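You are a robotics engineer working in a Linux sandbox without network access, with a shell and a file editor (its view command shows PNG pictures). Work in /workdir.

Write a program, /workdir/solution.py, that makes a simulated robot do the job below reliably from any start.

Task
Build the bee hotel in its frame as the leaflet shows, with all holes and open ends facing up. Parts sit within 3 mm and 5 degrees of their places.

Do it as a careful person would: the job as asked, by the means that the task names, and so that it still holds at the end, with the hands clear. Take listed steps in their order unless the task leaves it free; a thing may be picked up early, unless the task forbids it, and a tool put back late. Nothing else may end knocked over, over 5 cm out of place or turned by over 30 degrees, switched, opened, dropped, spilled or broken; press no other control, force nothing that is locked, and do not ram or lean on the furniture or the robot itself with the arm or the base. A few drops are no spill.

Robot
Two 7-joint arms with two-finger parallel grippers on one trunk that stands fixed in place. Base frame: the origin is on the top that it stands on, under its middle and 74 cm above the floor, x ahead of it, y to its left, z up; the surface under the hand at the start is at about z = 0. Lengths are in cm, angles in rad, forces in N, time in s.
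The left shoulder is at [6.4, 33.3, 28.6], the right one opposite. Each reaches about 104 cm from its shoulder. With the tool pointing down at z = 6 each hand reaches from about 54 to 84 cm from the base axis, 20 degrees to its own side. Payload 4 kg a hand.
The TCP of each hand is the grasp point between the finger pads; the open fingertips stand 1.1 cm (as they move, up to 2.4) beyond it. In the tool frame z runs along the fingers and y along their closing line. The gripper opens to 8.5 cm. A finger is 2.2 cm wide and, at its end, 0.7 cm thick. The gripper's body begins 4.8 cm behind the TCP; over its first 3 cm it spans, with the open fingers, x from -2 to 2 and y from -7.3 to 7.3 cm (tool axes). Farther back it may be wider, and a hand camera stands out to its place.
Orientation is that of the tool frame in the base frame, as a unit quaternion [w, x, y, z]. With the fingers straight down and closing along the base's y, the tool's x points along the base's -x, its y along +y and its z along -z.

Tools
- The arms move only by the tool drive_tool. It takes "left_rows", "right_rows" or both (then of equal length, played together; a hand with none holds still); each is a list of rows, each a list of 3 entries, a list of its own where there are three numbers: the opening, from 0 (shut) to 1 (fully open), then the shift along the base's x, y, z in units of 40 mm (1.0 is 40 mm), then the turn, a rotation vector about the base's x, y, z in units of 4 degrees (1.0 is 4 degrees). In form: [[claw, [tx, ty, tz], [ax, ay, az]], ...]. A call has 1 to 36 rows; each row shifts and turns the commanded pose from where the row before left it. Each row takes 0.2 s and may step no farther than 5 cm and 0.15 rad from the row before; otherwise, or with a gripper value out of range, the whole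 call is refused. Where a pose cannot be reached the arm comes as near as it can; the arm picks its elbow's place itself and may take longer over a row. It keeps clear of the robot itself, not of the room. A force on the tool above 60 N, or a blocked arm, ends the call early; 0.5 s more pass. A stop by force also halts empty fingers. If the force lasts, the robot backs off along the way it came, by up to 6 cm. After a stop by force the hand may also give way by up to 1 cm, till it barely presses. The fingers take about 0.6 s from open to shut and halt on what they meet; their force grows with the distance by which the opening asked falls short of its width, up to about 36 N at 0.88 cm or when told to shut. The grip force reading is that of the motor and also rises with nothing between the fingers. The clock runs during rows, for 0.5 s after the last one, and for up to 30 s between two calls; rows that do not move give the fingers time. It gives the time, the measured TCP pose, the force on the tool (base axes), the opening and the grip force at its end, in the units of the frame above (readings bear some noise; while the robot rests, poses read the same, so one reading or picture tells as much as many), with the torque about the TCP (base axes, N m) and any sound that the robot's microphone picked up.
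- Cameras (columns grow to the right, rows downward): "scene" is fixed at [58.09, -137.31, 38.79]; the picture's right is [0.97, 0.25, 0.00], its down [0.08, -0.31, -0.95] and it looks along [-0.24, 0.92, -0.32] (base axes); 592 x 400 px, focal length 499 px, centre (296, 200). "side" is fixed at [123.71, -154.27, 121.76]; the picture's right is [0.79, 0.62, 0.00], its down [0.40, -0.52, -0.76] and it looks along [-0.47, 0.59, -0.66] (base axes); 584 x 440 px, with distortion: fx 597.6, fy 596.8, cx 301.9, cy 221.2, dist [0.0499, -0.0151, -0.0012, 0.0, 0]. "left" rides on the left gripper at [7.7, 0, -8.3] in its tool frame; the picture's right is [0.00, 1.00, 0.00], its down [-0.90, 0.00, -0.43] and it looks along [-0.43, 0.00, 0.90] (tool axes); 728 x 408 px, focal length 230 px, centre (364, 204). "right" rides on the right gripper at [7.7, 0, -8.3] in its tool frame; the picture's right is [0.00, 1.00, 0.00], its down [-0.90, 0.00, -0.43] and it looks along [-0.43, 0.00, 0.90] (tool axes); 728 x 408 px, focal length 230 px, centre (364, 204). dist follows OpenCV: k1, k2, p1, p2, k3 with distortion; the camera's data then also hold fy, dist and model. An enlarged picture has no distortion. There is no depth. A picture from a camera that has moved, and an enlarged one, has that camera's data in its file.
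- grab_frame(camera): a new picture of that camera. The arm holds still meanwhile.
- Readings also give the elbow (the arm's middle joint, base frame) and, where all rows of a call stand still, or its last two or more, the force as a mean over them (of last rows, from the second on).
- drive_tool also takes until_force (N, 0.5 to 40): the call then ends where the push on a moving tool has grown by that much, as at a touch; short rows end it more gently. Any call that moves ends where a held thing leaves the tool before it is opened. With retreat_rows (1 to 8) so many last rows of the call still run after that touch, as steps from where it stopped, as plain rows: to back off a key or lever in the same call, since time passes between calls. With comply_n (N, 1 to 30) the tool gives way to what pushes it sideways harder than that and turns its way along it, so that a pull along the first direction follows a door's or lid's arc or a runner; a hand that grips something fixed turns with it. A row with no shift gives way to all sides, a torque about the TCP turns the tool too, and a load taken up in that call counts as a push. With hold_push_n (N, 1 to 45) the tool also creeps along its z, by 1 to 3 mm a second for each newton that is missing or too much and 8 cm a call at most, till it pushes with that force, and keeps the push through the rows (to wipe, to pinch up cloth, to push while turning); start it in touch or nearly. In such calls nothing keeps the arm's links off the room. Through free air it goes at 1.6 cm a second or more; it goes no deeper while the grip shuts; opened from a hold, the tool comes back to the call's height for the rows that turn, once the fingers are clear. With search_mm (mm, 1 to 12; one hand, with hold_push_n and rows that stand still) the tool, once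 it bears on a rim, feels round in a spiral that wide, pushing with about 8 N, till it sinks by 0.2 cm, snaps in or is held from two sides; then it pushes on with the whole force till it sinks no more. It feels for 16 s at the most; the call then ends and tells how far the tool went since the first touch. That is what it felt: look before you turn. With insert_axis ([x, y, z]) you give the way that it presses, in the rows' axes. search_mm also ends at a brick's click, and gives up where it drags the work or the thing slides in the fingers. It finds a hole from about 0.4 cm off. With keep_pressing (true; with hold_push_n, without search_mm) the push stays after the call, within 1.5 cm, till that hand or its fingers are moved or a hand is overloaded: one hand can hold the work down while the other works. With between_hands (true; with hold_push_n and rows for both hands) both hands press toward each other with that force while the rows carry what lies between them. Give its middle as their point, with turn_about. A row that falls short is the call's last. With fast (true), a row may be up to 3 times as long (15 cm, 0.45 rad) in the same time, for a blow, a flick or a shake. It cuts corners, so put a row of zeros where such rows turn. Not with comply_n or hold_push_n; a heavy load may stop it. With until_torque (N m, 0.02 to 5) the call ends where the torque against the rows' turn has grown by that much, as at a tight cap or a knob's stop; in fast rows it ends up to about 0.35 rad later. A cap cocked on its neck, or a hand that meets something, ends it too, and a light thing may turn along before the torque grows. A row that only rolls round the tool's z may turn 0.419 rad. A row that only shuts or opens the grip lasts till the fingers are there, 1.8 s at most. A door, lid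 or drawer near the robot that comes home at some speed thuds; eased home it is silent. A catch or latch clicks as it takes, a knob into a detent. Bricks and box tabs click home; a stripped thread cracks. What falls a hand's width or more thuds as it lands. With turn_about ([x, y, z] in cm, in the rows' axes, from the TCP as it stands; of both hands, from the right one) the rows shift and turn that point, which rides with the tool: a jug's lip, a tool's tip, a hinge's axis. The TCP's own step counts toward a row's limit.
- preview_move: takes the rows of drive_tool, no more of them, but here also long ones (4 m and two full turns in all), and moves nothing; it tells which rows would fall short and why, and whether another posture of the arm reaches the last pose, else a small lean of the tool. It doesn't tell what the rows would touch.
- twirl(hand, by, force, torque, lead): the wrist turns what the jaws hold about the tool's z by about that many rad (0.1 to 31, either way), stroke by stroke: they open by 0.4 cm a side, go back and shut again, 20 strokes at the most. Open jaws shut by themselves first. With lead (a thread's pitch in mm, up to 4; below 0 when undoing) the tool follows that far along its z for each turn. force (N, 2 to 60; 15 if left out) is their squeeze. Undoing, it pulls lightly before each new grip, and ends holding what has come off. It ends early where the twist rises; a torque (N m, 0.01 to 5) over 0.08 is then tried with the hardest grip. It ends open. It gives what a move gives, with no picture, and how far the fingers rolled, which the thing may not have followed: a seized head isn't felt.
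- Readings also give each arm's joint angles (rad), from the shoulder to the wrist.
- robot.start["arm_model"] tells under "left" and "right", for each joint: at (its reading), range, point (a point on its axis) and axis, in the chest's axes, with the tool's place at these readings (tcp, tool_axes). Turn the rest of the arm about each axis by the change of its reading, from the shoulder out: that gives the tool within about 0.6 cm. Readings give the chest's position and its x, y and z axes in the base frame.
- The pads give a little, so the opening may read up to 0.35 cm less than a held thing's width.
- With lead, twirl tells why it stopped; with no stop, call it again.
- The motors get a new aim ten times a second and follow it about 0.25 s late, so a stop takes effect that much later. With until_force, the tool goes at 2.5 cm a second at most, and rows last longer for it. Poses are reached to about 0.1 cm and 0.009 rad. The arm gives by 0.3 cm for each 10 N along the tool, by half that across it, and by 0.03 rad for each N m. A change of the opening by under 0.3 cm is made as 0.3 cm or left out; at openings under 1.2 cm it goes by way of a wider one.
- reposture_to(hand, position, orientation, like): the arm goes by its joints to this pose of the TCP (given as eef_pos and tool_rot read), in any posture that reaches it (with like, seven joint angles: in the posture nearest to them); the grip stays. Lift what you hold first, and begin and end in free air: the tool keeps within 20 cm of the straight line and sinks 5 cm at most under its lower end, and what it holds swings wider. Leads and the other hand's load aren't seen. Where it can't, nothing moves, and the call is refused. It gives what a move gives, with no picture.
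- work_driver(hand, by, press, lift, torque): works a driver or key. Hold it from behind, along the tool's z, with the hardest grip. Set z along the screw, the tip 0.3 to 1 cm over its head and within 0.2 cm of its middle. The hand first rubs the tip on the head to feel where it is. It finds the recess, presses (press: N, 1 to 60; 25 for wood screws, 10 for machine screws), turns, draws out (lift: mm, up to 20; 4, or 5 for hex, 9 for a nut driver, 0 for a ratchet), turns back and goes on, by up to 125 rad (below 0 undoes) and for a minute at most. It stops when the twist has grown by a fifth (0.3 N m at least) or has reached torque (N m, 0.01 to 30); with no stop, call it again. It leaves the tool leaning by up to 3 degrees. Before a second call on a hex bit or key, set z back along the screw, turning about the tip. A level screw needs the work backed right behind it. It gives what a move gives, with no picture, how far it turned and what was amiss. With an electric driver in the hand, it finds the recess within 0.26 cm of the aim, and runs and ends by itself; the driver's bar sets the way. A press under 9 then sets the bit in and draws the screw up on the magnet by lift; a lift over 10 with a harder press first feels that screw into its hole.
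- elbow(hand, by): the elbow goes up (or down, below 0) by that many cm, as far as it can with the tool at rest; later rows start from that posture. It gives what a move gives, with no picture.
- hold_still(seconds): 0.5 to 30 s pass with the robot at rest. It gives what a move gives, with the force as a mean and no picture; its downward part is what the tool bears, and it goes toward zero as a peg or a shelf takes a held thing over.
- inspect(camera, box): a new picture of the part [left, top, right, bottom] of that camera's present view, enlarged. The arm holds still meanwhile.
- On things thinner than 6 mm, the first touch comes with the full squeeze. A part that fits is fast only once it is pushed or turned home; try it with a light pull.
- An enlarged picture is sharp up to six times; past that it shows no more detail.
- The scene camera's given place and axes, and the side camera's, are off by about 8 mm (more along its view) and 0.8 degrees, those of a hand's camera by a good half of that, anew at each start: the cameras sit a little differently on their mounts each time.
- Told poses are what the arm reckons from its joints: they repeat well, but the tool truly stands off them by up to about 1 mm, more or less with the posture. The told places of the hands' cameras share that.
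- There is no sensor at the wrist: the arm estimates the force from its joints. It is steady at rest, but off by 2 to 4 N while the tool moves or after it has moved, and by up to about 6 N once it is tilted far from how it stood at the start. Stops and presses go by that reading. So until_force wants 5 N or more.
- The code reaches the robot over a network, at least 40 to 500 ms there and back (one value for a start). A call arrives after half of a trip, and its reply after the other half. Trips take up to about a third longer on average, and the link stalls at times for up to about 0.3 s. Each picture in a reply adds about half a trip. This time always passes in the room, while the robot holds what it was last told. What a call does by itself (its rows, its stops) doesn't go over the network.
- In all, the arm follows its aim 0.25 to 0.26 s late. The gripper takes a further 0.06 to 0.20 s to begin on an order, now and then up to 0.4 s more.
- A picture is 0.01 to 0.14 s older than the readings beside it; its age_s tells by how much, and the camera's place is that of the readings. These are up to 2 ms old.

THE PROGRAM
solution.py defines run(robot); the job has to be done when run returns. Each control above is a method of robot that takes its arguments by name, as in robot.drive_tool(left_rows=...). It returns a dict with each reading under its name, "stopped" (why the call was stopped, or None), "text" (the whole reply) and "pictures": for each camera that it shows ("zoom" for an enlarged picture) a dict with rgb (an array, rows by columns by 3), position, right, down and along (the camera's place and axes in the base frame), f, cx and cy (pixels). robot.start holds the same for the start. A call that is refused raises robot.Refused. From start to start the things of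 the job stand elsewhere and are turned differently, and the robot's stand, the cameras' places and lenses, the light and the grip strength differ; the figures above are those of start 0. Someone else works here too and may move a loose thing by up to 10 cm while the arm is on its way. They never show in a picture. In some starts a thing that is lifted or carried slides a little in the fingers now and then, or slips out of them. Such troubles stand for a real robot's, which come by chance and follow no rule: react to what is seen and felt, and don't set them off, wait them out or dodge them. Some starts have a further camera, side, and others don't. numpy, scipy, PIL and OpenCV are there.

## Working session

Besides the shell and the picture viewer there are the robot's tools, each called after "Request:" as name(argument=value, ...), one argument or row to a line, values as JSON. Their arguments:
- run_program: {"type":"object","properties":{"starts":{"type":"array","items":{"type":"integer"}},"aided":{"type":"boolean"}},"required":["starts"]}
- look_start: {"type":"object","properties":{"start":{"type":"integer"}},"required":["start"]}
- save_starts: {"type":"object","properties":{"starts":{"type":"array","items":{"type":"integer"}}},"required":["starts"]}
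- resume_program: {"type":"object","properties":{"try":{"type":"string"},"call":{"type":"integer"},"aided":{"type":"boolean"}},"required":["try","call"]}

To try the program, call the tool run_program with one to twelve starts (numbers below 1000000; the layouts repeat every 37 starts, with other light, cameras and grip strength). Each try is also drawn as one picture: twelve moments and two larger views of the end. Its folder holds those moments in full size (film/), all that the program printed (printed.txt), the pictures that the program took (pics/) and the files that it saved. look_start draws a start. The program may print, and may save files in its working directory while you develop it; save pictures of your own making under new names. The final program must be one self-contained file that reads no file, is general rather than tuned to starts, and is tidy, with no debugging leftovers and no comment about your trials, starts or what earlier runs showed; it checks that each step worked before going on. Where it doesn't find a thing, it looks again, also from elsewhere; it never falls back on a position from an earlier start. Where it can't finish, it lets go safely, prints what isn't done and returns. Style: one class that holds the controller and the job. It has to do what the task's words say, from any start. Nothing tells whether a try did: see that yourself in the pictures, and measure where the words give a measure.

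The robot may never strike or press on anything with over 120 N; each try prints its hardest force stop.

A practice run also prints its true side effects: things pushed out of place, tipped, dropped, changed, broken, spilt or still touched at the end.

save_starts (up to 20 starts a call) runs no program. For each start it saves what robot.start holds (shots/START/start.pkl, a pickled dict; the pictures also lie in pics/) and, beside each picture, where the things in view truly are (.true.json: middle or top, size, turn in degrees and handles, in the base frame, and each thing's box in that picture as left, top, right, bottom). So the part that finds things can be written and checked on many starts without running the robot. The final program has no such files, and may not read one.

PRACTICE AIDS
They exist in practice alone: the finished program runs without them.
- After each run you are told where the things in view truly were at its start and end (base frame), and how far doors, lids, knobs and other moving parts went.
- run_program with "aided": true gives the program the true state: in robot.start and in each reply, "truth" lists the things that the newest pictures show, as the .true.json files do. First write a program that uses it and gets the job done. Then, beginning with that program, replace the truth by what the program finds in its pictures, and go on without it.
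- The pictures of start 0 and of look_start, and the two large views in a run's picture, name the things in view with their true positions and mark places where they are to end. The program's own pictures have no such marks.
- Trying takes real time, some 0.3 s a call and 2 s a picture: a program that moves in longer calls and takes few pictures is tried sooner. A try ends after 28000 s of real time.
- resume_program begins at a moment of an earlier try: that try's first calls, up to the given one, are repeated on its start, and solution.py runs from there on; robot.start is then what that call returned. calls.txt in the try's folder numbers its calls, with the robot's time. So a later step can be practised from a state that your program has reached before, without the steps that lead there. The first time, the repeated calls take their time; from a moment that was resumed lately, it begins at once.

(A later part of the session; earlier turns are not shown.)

View /workdir/dev/m1.png

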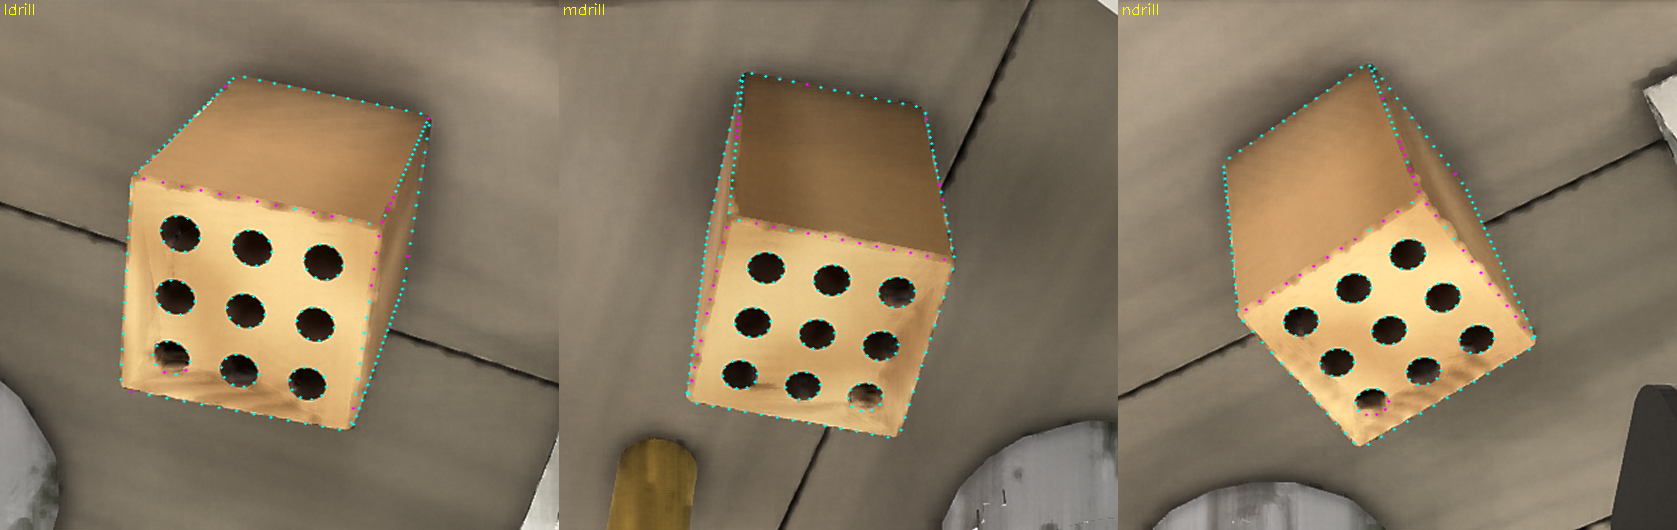

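```bash
cd /workdir; ls; wc -l src/*.py; cat src/a_geometry.py src/b_models.py
```

```text
dev
pics
runs
shots
solution.py
src
start0
  155 src/a_geometry.py
  212 src/b_models.py
  247 src/c_vision.py
  384 src/d_robot.py
   33 src/z_dev.py
 1031 total
"""Builds the bee hotel in its frame with the right arm and its hand camera.

Lengths are in cm, angles in degrees, and poses are 4 x 4 matrices in the base frame.
Every thing is known by an edge model that is fitted to the hand camera's pictures.
"""
from itertools import islice
from types import SimpleNamespace

import cv2
import numpy as np
from scipy.spatial.transform import Rotation

UP = np.array([0.0, 0.0, 1.0])


# ---------------------------------------------------------------- poses

def unit(vectors):
    return vectors / np.maximum(np.linalg.norm(vectors, axis=-1, keepdims=True), 1e-9)


def dot(a, b):
    return np.sum(a * b, axis=-1)


def pose(shift=(0, 0, 0), turn=(0, 0, 0)):
    """Pose from a shift and a rotation vector."""
    matrix = np.eye(4)
    matrix[:3, :3] = Rotation.from_rotvec(np.radians(turn)).as_matrix()
    matrix[:3, 3] = shift
    return matrix


def level(x=0.0, y=0.0, z=0.0, yaw=0.0):
    return pose((x, y, z), (0, 0, yaw))


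def inverse(matrix):
    return np.linalg.inv(matrix)


def apply(matrix, points):
    return np.asarray(points, float) @ matrix[:3, :3].T + matrix[:3, 3]


def difference(start, end):
    """Shift and rotation vector, in base axes, that lead from one pose to another."""
    turn = Rotation.from_matrix(end[:3, :3] @ start[:3, :3].T).as_rotvec()
    return end[:3, 3] - start[:3, 3], np.degrees(turn)


def nudged(matrix, shift=(0, 0, 0), turn=(0, 0, 0)):
    """The pose shifted, and turned about its own origin, in base axes."""
    result = pose(turn=turn) @ matrix
    result[:3, 3] = matrix[:3, 3] + shift
    return result


def heading(vector):
    return np.degrees(np.arctan2(vector[1], vector[0]))


def direction(angle):
    return np.array([np.cos(np.radians(angle)), np.sin(np.radians(angle)), 0.0])


def tilt(matrix):
    return np.degrees(np.arccos(np.clip(matrix[2, 2], -1, 1)))


# ---------------------------------------------------------------- edge models
# An edge sample is a row of 13 numbers: point, tangent, the normals of the two faces
# that meet there, and the radius by which the edge is rounded about that point.
# A solid is a convex body given by its corners and its faces' planes.

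def rectangle(x0, x1, y0, y1):
    return [(x0, y0), (x1, y0), (x1, y1), (x0, y1)]


def solid(outline, bottom, top):
    """Upright prism on a convex outline."""
    outline = np.array(outline, float)
    sides = np.roll(outline, -1, axis=0) - outline
    if np.sum(outline[:, 0] * sides[:, 1] - outline[:, 1] * sides[:, 0]) < 0:
        return solid(outline[::-1], bottom, top)
    walls = unit(np.c_[sides[:, 1], -sides[:, 0], np.zeros(len(sides))])
    corners = np.vstack([np.c_[outline, np.full(len(outline), z)] for z in (bottom, top)])
    return SimpleNamespace(corners=corners, normals=np.vstack([walls, UP, -UP]),
                           offsets=np.r_[dot(walls[:, :2], outline), top, -bottom])


def disc(radius, bottom, top):
    return solid([radius * direction(a)[:2] for a in range(0, 360, 30)], bottom, top)


def straight_edge(start, end, first, second, rounding=0.0):
    length = np.linalg.norm(end - start)
    margin = min(0.25, 0.3 * length) / length
    steps = np.linspace(margin, 1 - margin, max(2, int(length / 0.35)))
    points = start + steps[:, None] * (end - start) - rounding * (first + second)
    rest = np.r_[unit(np.cross(first, second)), first, second, rounding]
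    return np.c_[points, np.tile(rest, (len(points), 1))]


def solid_edges(body, rounding=0.0, foot=True):
    count = len(body.corners) // 2
    low, high, walls = body.corners[:count], body.corners[count:], body.normals[:count]
    edges = []
    for i in range(count):
        edges.append(straight_edge(high[i - 1], high[i], walls[i - 1], UP, rounding))
        edges.append(straight_edge(low[i], high[i], walls[i - 1], walls[i], rounding))
        if foot:
            edges.append(straight_edge(low[i - 1], low[i], walls[i - 1], -UP, rounding))
    return np.vstack(edges)


def rim(x, y, z, radius, hole=False, face=UP):
    """Circular edge of a level face."""
    angles = np.linspace(0, 360, max(10, int(radius * 18)), endpoint=False)
    outward = np.array([direction(a) for a in angles])
    walls = -outward if hole else outward
    return np.c_[(x, y, z) + radius * outward, np.cross(walls, face), walls,
                 np.tile(np.r_[face, 0.0], (len(angles), 1))]


def flanks(radius, height):
    """The two outlines of an upright cylinder: edges without faces, rounded about its axis."""
    return np.array([[0, 0, z, 0, 0, sign, 0, 0, 0, 0, 0, 0, radius]
                     for z in np.arange(0.3, height - 0.2, 0.35) for sign in (1, -1)], float)


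def inside(solids, points):
    return np.any([np.all(points @ s.normals.T < s.offsets, axis=1) for s in solids], axis=0)


def outer_edges(solids, **options):
    """Edges of joined solids, without those along which two of them meet."""
    edges = np.vstack([solid_edges(s, **options) for s in solids])
    first, second = edges[:, 6:9], edges[:, 9:12]
    corner = edges[:, :3] + edges[:, 12:] * (first + second)
    across = 0.04 * (first - second)
    return edges[~(inside(solids, corner + across) | inside(solids, corner - across))]


def hidden(solids, points, eye):
    """Which points the solids hide from the eye."""
    result = np.zeros(len(points), bool)
    for body in solids:
        room = body.offsets - 0.05 - points @ body.normals.T
        rate = (eye - points) @ body.normals.T
        steps = room / np.where(rate == 0, 1e-12, rate)
        enter = np.where(rate < 0, steps, 0).max(axis=1)
        leave = np.where(rate >= 0, steps, 1).min(axis=1)
        result |= enter < leave
    return result


# ---------------------------------------------------------------- the kit
# A part's origin is the middle of its foot; z is up and the fingers close along y.
# The frame's origin is under the middle of its bottom wall's outer face; x points away
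# from the gable.

FLOOR, WALL_TOP, LEDGE_TOP, RAIL_TOP, RING_TOP = 1.21, 7.2, 5.54, 4.16, 2.77
PLATE_X, RING_X, APEX_X, ROOF_PITCH = -11.037, -19.168, -26.065, 35.0
PLATE_THICKNESS, CANE_HEIGHT = 1.0, 8.92
IN_RACK = {"seat": 0.6, "cover": 2.6}
THICK_HOLES = [(-1.856, -2.81), (1.856, 2.81), (-1.856, 6.323), (1.856, -6.323)]
THIN_HOLES = [(x, -y) for x, y in THICK_HOLES]


def roof_axes(side):
    """Axes at the gable's tip with x along one roof; y points inward for side -1."""
    return level(APEX_X, yaw=side * (90 - ROOF_PITCH))


def frame_shape():
    solids = [solid(rectangle(-0.88, 0, -9.624, 9.624), 0, WALL_TOP),
              solid(rectangle(-1.184, -0.88, -2.485, 2.485), FLOOR, WALL_TOP),
              solid([(-26.059, 0), (-24.732, 1.9), (-23.331, 0.954), (-23.331, -0.954),
                     (-24.732, -1.9)], FLOOR, 10.01)]
    for side in (-1, 1):
        walls = [(-16.856, -0.88, 8.89, 9.624, 0, WALL_TOP),
                 (-6.163, -0.88, 8.437, 8.89, FLOOR, WALL_TOP),
                 (-14.803, -7.275, 8.437, 8.89, FLOOR, WALL_TOP),
                 (-16.856, -15.906, 8.437, 8.89, FLOOR, WALL_TOP),
                 (-1.184, -0.88, 3.401, 8.437, FLOOR, WALL_TOP),
                 (-14.338, -7.725, 7.945, 8.437, FLOOR, LEDGE_TOP)]
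        solids += [solid(rectangle(x0, x1, side * y0, side * y1), z0, z1)
                   for x0, x1, y0, y1, z0, z1 in walls]
        rails = [(2.434, 15.003, 0, 0.591, 0), (15.003, 15.54, 0, 1.693, 0),
                 (6.723, 11.221, 1.702, 2.293, FLOOR)]
        for u0, u1, v0, v1, bottom in rails:
            outline = np.c_[rectangle(u0, u1, -side * v0, -side * v1), np.zeros(4)]
            solids.append(solid(apply(roof_axes(side), outline)[:, :2], bottom, RAIL_TOP))
    edges = np.vstack([outer_edges(solids, foot=False), rim(RING_X, 0, RING_TOP, 3.139),
                       rim(RING_X, 0, RING_TOP, 2.773, hole=True)])
    skin = [(x, y, WALL_TOP) for x in range(-16, 0) for y in (-9.25, 9.25)]
    return SimpleNamespace(name="frame", solids=solids, edges=edges, skin=skin, symmetry=360)


def part_shape(name, solids, edges, length, width, height, **traits):
    """Of the traits, tint is the colour, depth how far down the fingers grip, symmetry the
    least turn that leaves the part as it was, and seat the height at which it stands ready."""
    skin = [(x * length, 0, z * height) for x in (-0.3, -0.1, 0.1, 0.3) for z in (0.45, 0.6, 0.75)]
    traits = {"skin": skin, "top": height, "depth": 2.2, "symmetry": 180, "seat": 0.0, "cover": -1.0,
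              "slack": (0.1, 0.1), **traits}
    return SimpleNamespace(name=name, solids=solids, edges=np.vstack(edges),
                           length=length, width=width, height=height, **traits)


def box_part(name, length, width, height, marks=(), **traits):
    body = solid(rectangle(-length / 2, length / 2, -width / 2, width / 2), 0, height)
    return part_shape(name, [body], [solid_edges(body, 0.1), *marks], length, width, height, **traits)


def round_part(name, radius, height, marks, **traits):
    edges = [flanks(radius, height), rim(0, 0, 0, radius, face=-UP), *marks]
    return part_shape(name, [disc(radius, 0, height)], edges, 2 * radius, 2 * radius, height, symmetry=0, **traits)


def slot(x0, x1, y0, y1, z):
    """Rim of a rectangular opening in a top face."""
    corners = np.c_[rectangle(x0, x1, y0, y1), np.full(4, z)]
    return np.vstack([straight_edge(a, b, unit(np.cross(UP, b - a)), UP)
                      for a, b in zip(corners, np.roll(corners, -1, axis=0))])


def grooved_shelf(**traits):
    """Its grooves lie on its -y side."""
    solids = [solid(rectangle(x0, x1, y0, y1), 0, 6.0) for x0, x1, y0, y1 in (
        (-8.7, 8.7, -0.15, 0.5), (-8.7, -3.387, -0.5, -0.15), (-2.475, 2.475, -0.5, -0.15), (3.387, 8.7, -0.5, -0.15))]
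    return part_shape("grooved shelf", solids, [outer_edges(solids, rounding=0.05)], 17.4, 1.0, 6.0,
                      symmetry=360, **traits)


def cane_plate(**traits):
    """Its length and width are those of its handle."""
    holes = [rim(x, y, PLATE_THICKNESS, radius, hole=True)
             for places, radius in ((THICK_HOLES, 1.262), (THIN_HOLES, 0.911)) for x, y in places]
    solids = [solid(rectangle(-3.695, 3.695, -8.32, 8.32), 0, PLATE_THICKNESS),
              solid(rectangle(-2.945, 2.945, -0.57, 0.57), PLATE_THICKNESS, 3.37)]
    edges = [solid_edges(solids[0]), solid_edges(solids[1], 0.1, foot=False), *holes]
    skin = [(x, y, PLATE_THICKNESS) for x in (-3.4, 0, 3.4) for y in range(-7, 8, 2)]
    return part_shape("cane plate", solids, edges, 5.89, 1.14, 3.37, skin=skin, top=PLATE_THICKNESS, **traits)


def cane(name, radius, **traits):
    marks = [rim(0, 0, CANE_HEIGHT, radius - 0.09), rim(0, 0, CANE_HEIGHT, radius - 0.32, hole=True)]
    return round_part(name, radius, CANE_HEIGHT, marks, **traits)


FRAME = frame_shape()
GROOVED_SHELF = grooved_shelf(slack=(0.12, 0.06), tint=(-0.34, 0.1), **IN_RACK)
PLAIN_SHELF = box_part("plain shelf", 17.4, 1.0, 6.0, tint=(0.18, -0.37), depth=1.8, slack=(0.16, 0.06), **IN_RACK)
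DIVIDER = box_part("divider", 5.4, 0.8, 6.0, tint=(0.26, -1.08), slack=(0.12, 0.06), **IN_RACK)
DRILLED_BLOCK = box_part("drilled block", 4.8, 4.85, 7.4, tint=(0.28, -0.47), depth=1.3, marks=[
    rim(1.404 * i, 1.404 * j, 7.4, 0.38, hole=True) for i in (-1, 0, 1) for j in (-1, 0, 1)])
LACEWING_BLOCK = box_part("lacewing block", 4.85, 4.8, 7.4, tint=(0.88, -0.22), depth=1.3, marks=[
    slot(x - 0.343, x + 0.343, -1.7, 1.7, 7.4) for x in (-1.005, 1.005)])
CANE_PLATE = cane_plate(tint=(0.22, -0.17), depth=2.0)
THICK_CANE = cane("thick cane", 1.19, tint=(0.25, -0.8), slack=(0.06, 0.06))
THIN_CANE = cane("thin cane", 0.84, tint=(-0.04, -0.78), slack=(0.06, 0.06), cover=3.2)
LOG = round_part("log", 2.687, 7.855, tint=(0.13, -0.28), depth=1.8, marks=[
    rim(0, 0, 7.855, 2.687), rim(0, 0, 7.855, 0.332, hole=True)])
ROOF = box_part("roof board", 12.5, 1.0, 8.8, tint=(-0.29, -0.25), slack=(0.1, 0.06), **IN_RACK)


def leaflet():
    """The steps in order: part, place in the frame, and the height at which it enters that place."""
    steps = [(GROOVED_SHELF, level(-6.719, 0, FLOOR, 90), WALL_TOP),
             (PLAIN_SHELF, level(-15.355, 0, FLOOR, 90), WALL_TOP)]
    steps += [(DIVIDER, level(-3.70, y, FLOOR), WALL_TOP) for y in (-2.943, 2.943)]
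    steps += [(DRILLED_BLOCK, level(-3.70, y, FLOOR), WALL_TOP) for y in (-5.89, 5.89)]
    steps += [(LACEWING_BLOCK, level(-3.70, 0, FLOOR, 90), WALL_TOP),
              (CANE_PLATE, level(PLATE_X, 0, LEDGE_TOP), WALL_TOP)]
    steps += [(shape, level(PLATE_X + x, y, FLOOR, 90), LEDGE_TOP + PLATE_THICKNESS)
              for shape, holes in ((THICK_CANE, THICK_HOLES), (THIN_CANE, THIN_HOLES)) for x, y in holes]
    steps += [(LOG, level(RING_X, 0, FLOOR), RING_TOP)]
    steps += [(ROOF, roof_axes(side) @ level(8.662, -side * 1.147, FLOOR), RAIL_TOP) for side in (-1, 1)]
    return [SimpleNamespace(shape=shape, place=place, entry=entry, part=None) for shape, place, entry in steps]


# ---------------------------------------------------------------- the robot

SHOULDER = np.array([6.0, -33.0, 28.57])
WRIST_BEHIND_TCP = 30.95
WRIST_REACH = (25.5, 71.8)
FULL_GAP = 8.5
TOOL_DOWN = pose(turn=(0, 180, 0))


def fingertip(gap):
    """How far the fingertips stand beyond the TCP."""
    return np.sqrt(5.715 ** 2 - (3.68 - (FULL_GAP - gap) / 2) ** 2) - 3.272


def gripper_solids(gap):
    """The fingers, their links and the palm, in tool axes."""
    tip, pad = fingertip(gap), gap / 2
    solids = [solid(rectangle(-2.2, 2.2, -7.3, 7.3), -12, tip - 6.0)]
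    for side in (-1, 1):
        solids.append(solid(rectangle(-1.25, 1.25, side * (pad - 0.08), side * (pad + 1.4)), tip - 4, tip + 0.1))
        solids.append(solid(rectangle(-2.2, 2.2, side * (pad - 0.08), side * (pad + 4.5)), tip - 6.5, tip - 3.0))
    return solids


def gripper_points(gap):
    """Points on the outside of the gripper and its camera, in tool axes."""
    tip, pad = fingertip(gap), gap / 2
    rings = [(1.1, pad, tip), (1.1, pad + 0.65, tip), (1.1, pad + 1.3, tip - 0.5), (1.1, pad + 1.3, tip - 2.0),
             (2.0, pad + 1.3, tip - 3.8), (2.0, pad + 3.2, tip - 4.4), (2.0, max(6.2, pad + 3.1), tip - 7.0),
             (3.8, 3.8, -8.0), (4.5, 4.5, -14.0)]
    points = [(i * x, j * y, z) for x, y, z in rings for i in (-1, -0.5, 0, 0.5, 1) for j in (-1, 1)]
    return np.array(points + [(x, y, z) for x in (6.2, 7.8, 9.5) for y in (-1.3, 0, 1.3) for z in (-7.3, -11.0)])


def clearance(tool, gap, things):
    """Least distance between the gripper and the things."""
    points, least = apply(tool, gripper_points(gap)), 9.0
    for other in things:
        if np.linalg.norm(other.pose[:2, 3] - tool[:2, 3]) < 32:
            local = apply(inverse(other.pose), points)
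            least = min(least, *((local @ s.normals.T - s.offsets).max(axis=1).min() for s in other.shape.solids))
    return least


def grip_pose(shape, lean):
    """Tool pose in a part's axes; the tool leans about the closing line, toward its camera's side if above 0."""
    corner = 1.1 * abs(np.sin(np.radians(lean)))
    tips = pose((0, 0, shape.height - shape.depth + corner), (0, -lean, 0)) @ TOOL_DOWN
    return pose((0.5 * shape.depth * np.tan(np.radians(lean)), 0, 0)) @ tips @ pose((0, 0, -fingertip(shape.width)))


def downward(x, y, z, yaw):
    """Tool pose with the fingers straight down and the camera looking along the yaw."""
    return level(x, y, z, yaw) @ TOOL_DOWN


def to_polar(tool):
    """Tool pose as radius, bearing and height about the arm's column, own yaw and lean."""
    offset = tool[:3, 3] - SHOULDER
    bearing = heading(offset)
    turned = level(yaw=-bearing) @ tool @ TOOL_DOWN
    lean = unit(np.cross(UP, turned[:3, 2])) * tilt(turned)
    yaw = heading((pose(turn=-lean) @ turned)[:3, 0]) % 360
    return np.array([np.hypot(*offset[:2]), bearing, tool[2, 3], yaw, *lean[:2]])


def from_polar(polar):
    radius, bearing, height, yaw, *lean = polar
    return level(*SHOULDER[:2], 0, bearing) @ pose((radius, 0, height), (*lean, 0)) @ downward(0, 0, 0, yaw)


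def wrist_in_reach(tool):
    wrist = tool[:3, 3] - WRIST_BEHIND_TCP * tool[:3, 2]
    return WRIST_REACH[0] <= np.linalg.norm(wrist - SHOULDER) <= WRIST_REACH[1]


def leaned_into_reach(tool):
    """The pose, leaning inward or outward just enough for the arm to reach it."""
    bearing, far = heading(tool[:3, 3] - SHOULDER), to_polar(tool)[0] > 45
    axis = direction(bearing + (-90 if far else 90))
    for angle in np.arange(0, 45, 0.5):
        leaned = nudged(tool, turn=angle * axis)
        if wrist_in_reach(leaned):
            return leaned
    return tool
```

```bash
cd /workdir; cat src/c_vision.py
```

```text
# ---------------------------------------------------------------- vision
# A view is a picture with its camera's pose; a thing is a shape with its pose.

def thing(shape, where, cover=-1.0):
    """cover is the height up to which a rack or stand may hide it."""
    return SimpleNamespace(shape=shape, pose=where, cover=cover)


def without(things, item):
    return [other for other in things if other is not item]


def project(view, points):
    """Pixel indices and depths of points."""
    local = (points - view.pose[:3, 3]) @ view.pose[:3, :3]
    depth = np.maximum(local[..., 2], 1e-3)
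    return view.focal * local[..., :2] / depth[..., None] + view.centre, depth


def sample(image, pixels):
    pixels = pixels.astype(np.float32)
    return cv2.remap(image, pixels[..., 0], pixels[..., 1], cv2.INTER_LINEAR, borderMode=cv2.BORDER_REPLICATE)


def in_sight(view, points, things):
    """Which points lie in the picture and are hidden neither by the things nor by the gripper."""
    pixels, depth = project(view, points)
    size = np.array(view.image.shape[1::-1])
    seen = (depth > 3) & np.all((pixels > 4) & (pixels < size - 5), axis=1)
    eye = view.pose[:3, 3]
    for other in [view.gripper, *things]:
        if not seen.any():
            break
        outline = project(view, apply(other.pose, np.vstack([s.corners for s in other.shape.solids])))[0]
        near = seen & np.all((pixels > outline.min(axis=0)) & (pixels < outline.max(axis=0)), axis=1)
        if near.any():
            back = inverse(other.pose)
            seen[near] = ~hidden(other.shape.solids, apply(back, points[near]), apply(back, eye))
    return seen


def visible_edges(view, item, things):
    """Points and tangents of the item's edges that the view should show."""
    edges, turn = item.shape.edges, item.pose[:3, :3].T
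    points = apply(item.pose, edges[:, :3])
    tangent, first, second = edges[:, 3:6] @ turn, edges[:, 6:9] @ turn, edges[:, 9:12] @ turn
    rounding = edges[:, 12:]
    to_eye = view.pose[:3, 3] - points
    to_eye -= dot(to_eye, tangent)[:, None] * tangent
    sees_first, sees_second = dot(to_eye, first) > 0, dot(to_eye, second) > 0
    faceless = ~edges[:, 6:9].any(axis=1)
    sine = np.minimum(rounding / np.linalg.norm(to_eye, axis=1, keepdims=True), 1)
    aside = np.cross(tangent, unit(to_eye)) * np.where(sees_second & ~sees_first, -1, 1)[:, None]
    outline = sine * unit(to_eye) + np.sqrt(1 - sine ** 2) * aside
    points = points + rounding * np.where((sees_first & sees_second)[:, None], unit(first + second), outline)
    keep = (sees_first | sees_second | faceless) & (points[:, 2] > item.cover)
    keep[keep] = in_sight(view, points[keep], [item, *without(things, item)])
    return points[keep], tangent[keep]


def match_edges(view, points, tangents, reach):
    """Looks across each edge, as far as the reach, for a step in colour.

    Gives for each point the plane through the eye in which the step lies, the point's
    distance from that plane, and the step's strength (zero where there is none).
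    """
    pixels, depth = project(view, points)
    along = unit(project(view, points + 0.01 * tangents)[0] - pixels)
    across = along[:, ::-1] * (1, -1)
    span = np.maximum(reach * view.focal / depth, 1.5)[:, None]
    limit = np.ceil(min(span.max(), 25)) + 1
    steps = np.arange(-limit, limit + 0.1, 0.5)
    line = pixels[:, None] + steps[None, :, None] * across[:, None]
    profile = sum(sample(view.image, line + k * along[:, None]) for k in (-1.2, 0, 1.2)) / 3
    slope = np.linalg.norm(profile[:, 2:] - profile[:, :-2], axis=2)
    left, middle, right, steps = slope[:, :-2], slope[:, 1:-1], slope[:, 2:], steps[2:-2]
    peaks = (middle >= left) & (middle > right) & (np.abs(steps) <= span)
    merit = np.sqrt(middle) * peaks * np.exp(-(steps / span) ** 2)
    best = np.arange(len(points)), merit.argmax(axis=1)
    curve = np.minimum(left[best] - 2 * middle[best] + right[best], -1e-6)
    offset = steps[best[1]] + np.clip(0.25 * (left[best] - right[best]) / curve, -0.25, 0.25)
    ray = np.c_[(pixels + offset[:, None] * across - view.centre) / view.focal, np.ones(len(points))]
    planes = unit(np.cross(ray, np.c_[along, np.zeros(len(points))])) @ view.pose[:3, :3].T
    return planes, dot(planes, points - view.pose[:3, 3]), middle[best] * (merit[best] > 0)


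def motion_rows(planes, points, about):
    """Change of the points' distances from the planes per shift and turn in a pose's own axes."""
    axes = about[:3, :3]
    return np.c_[planes @ axes, np.radians(np.cross(points - about[:3, 3], planes)) @ axes]


def fit(views, loose, things, reaches, mount_spread=None):
    """Moves things till their edges lie on those in the views.

    loose lists (thing, spread): the spread is the uncertainty of its present pose, three
    shifts and three turns in its own axes. With mount_spread the cameras' poses are fitted
    too, by a part that all of them share and a small one of each view's own; the shared part
    is returned.
    """
    spreads = [spread for _, spread in loose]
    if mount_spread is not None:
        spreads += [mount_spread] + [[0.03] * 3 + [0.04] * 3] * len(views)
    prior = 1 / np.maximum(np.concatenate(spreads), 1e-5) ** 2
    total, shared = np.zeros(len(prior)), 6 * len(loose)
    for reach in reaches:
        rows, misses, trust = [], [], []
        for v, view in enumerate(views):
            for i, (item, _) in enumerate(loose):
                points, tangents = visible_edges(view, item, things)
                if len(points) < 3:
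                    continue
                planes, miss, strength = match_edges(view, points, tangents, reach)
                row = np.zeros((len(points), len(prior)))
                row[:, 6 * i:6 * i + 6] = motion_rows(planes, points, item.pose)
                if mount_spread is not None:
                    own = shared + 6 * (v + 1)
                    row[:, shared:shared + 6] = row[:, own:own + 6] = -motion_rows(planes, points, view.pose)
                noise = np.hypot(0.06, 0.8 * project(view, points)[1] / view.focal)
                rows.append(row)
                misses.append(miss)
                trust.append(np.clip((strength - 4) / 16, 0, 1) / noise ** 2)
        if not rows:
            break
        rows, misses, trust = np.vstack(rows), np.concatenate(misses), np.concatenate(trust)
        step = np.zeros(len(prior))
        for _ in range(6):
            weighted = rows.T * (trust / (1 + ((misses + rows @ step) / (0.35 * reach)) ** 2))
            step = -np.linalg.solve(weighted @ rows + np.diag(prior), weighted @ misses + prior * total)
        total += step
        steps = step.reshape(-1, 6)
        for (item, _), move in zip(loose, steps):
            item.pose = item.pose @ pose(move[:3], move[3:])
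        for view, move in zip(views, steps[len(loose) + 1:]):
            move = move + steps[len(loose)]
            view.pose = view.pose @ pose(move[:3], move[3:])
    return None if mount_spread is None else pose(total[shared:shared + 3], total[shared + 3:shared + 6])


def support(views, item, things):
    """Share of the item's visible edges that the views confirm, and how many are visible."""
    hits = [np.zeros(0)]
    for view in views:
        points, tangents = visible_edges(view, item, things)
        if len(points):
            _, miss, strength = match_edges(view, points, tangents, 0.15)
            allowed = 0.04 + 0.6 * project(view, points)[1] / view.focal
            hits.append(np.clip((strength - 3) / 6, 0, 1) * (np.abs(miss) < allowed))
    hits = np.concatenate(hits)
    return hits.sum() / max(len(hits), 1), len(hits)


def edge_field(image):
    """Each pixel's edge direction as a doubled-angle vector whose length saturates with contrast."""
    dx, dy = (cv2.Sobel(image, cv2.CV_32F, *order, scale=0.125) for order in ((1, 0), (0, 1)))
    xx, yy, xy = (cv2.transform(a * b, np.ones((1, 3))) for a, b in ((dx, dx), (dy, dy), (dx, dy)))
    return np.dstack([xx - yy, 2 * xy]) / (xx + yy + 50.0)[..., None]


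def scan(view, item, things, about, ranges):
    """Moves the item to the best of a grid of poses; ranges are shifts and turns in the axes of about."""
    points, tangents = visible_edges(view, item, things)
    if len(points) < 10:
        return
    sparse = slice(None, None, len(points) // 400 + 1)
    points, tangents = points[sparse], tangents[sparse]
    along = unit(project(view, points + 0.01 * tangents)[0] - project(view, points)[0])
    doubled = -np.c_[along[:, 0] ** 2 - along[:, 1] ** 2, 2 * along[:, 0] * along[:, 1]]
    moves = np.stack(np.meshgrid(*ranges), axis=-1).reshape(-1, 6)
    turns = Rotation.from_rotvec(np.radians(moves[:, 3:])).as_matrix()
    moved = apply(about, apply(inverse(about), points) @ turns.transpose(0, 2, 1) + moves[:, None, :3])
    field = cv2.GaussianBlur(edge_field(view.image), (0, 0), 1.0)
    best = moves[dot(sample(field, project(view, moved)[0]), doubled).mean(axis=1).argmax()]
    item.pose = about @ pose(best[:3], best[3:]) @ inverse(about) @ item.pose


def span(limit, step):
    count = round(limit / step)
    return np.arange(-count, count + 1) * step


def tint(views, item, things):
    """The item's colour as the logarithms of red and of blue over green."""
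    points = apply(item.pose, item.shape.skin)
    others = without(things, item)
    colours = [sample(view.image, project(view, points)[0][None])[0][in_sight(view, points, others)] for view in views]
    if not sum(map(len, colours)):
        return np.full(2, 9.0)
    red, green, blue = np.median(np.vstack(colours), axis=0) + 1
    return np.log([red / green, blue / green])


def best_views(views, point, count):
    """The views that show a point nearest and most steeply."""
    merits = [sample(view.usable, project(view, point)[0][None, None])[0, 0] * in_sight(view, point[None], [])[0]
              / np.linalg.norm(view.pose[:3, 3] - point) for view in views]
    return [views[i] for i in np.argsort(merits)[::-1][:count] if merits[i] > 0.002]


def plan_of_edges(views, height, corner, size, cell):
    """Mean edge field of the views, laid on the level plane at that height."""
    total, weights = np.zeros((size[1], size[0], 2), np.float32), np.full(size[::-1], 0.3, np.float32)
    grid = np.array([[cell, 0, corner[0]], [0, cell, corner[1]], [0, 0, height], [0, 0, 1]])
    for view in views:
        lens = np.array([[view.focal, 0, view.centre[0]], [0, view.focal, view.centre[1]], [0, 0, 1]])
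        warp = lens @ inverse(view.pose)[:3] @ grid
        flags = cv2.INTER_LINEAR | cv2.WARP_INVERSE_MAP
        weight = cv2.warpPerspective(view.usable, warp, size, flags=flags)
        if weight.any():
            flat = cv2.warpPerspective(view.image, warp, size, flags=flags, borderMode=cv2.BORDER_REPLICATE)
            total += edge_field(flat) * weight[..., None]
            weights += weight
    return total / weights[..., None]


def best_matches(plan, corner, cell, points, tangents, yaws):
    """Yields the places (x, y, yaw) at which level edges fit a plan of edges, best first."""
    half = int(np.linalg.norm(points[:, :2], axis=1).max() / cell) + 2
    size = [cv2.getOptimalDFTSize(n + half) for n in plan.shape[:2]]
    padded = np.zeros((*size, 2), np.float32)
    padded[:plan.shape[0], :plan.shape[1]] = plan
    spectrum = cv2.dft(padded)
    best, best_yaw = np.zeros(size, np.float32), np.zeros(size, np.float32)
    for yaw in yaws:
        cells = np.round(apply(level(yaw=yaw), points)[:, :2] / cell).astype(int)
        doubled = 2 * (np.arctan2(tangents[:, 1], tangents[:, 0]) + np.radians(yaw))
        template = np.zeros_like(padded)
        np.add.at(template, (cells[:, 1], cells[:, 0]), -np.c_[np.cos(doubled), np.sin(doubled)] / len(points))
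        score = cv2.idft(cv2.mulSpectrums(spectrum, cv2.dft(template), 0, conjB=True), flags=cv2.DFT_SCALE)[..., 0]
        best_yaw[score > best] = yaw
        best = np.maximum(best, score)
    while True:
        _, score, _, (column, row) = cv2.minMaxLoc(best)
        if score < 0.2:
            return
        yield corner[0] + column * cell, corner[1] + row * cell, float(best_yaw[row, column])
        cv2.circle(best, (column, row), int(0.7 / cell), 0, -1)


def level_edges(shape, height):
    """Points and tangents of the shape's level edges at that height."""
    edges = shape.edges
    corners = edges[:, :3] + edges[:, 12:] * unit(edges[:, 6:9] + edges[:, 9:12])
    keep = (np.abs(corners[:, 2] - height) < 0.1) & (np.abs(edges[:, 5]) < 0.1)
    return corners[keep], edges[keep, 3:6]
```

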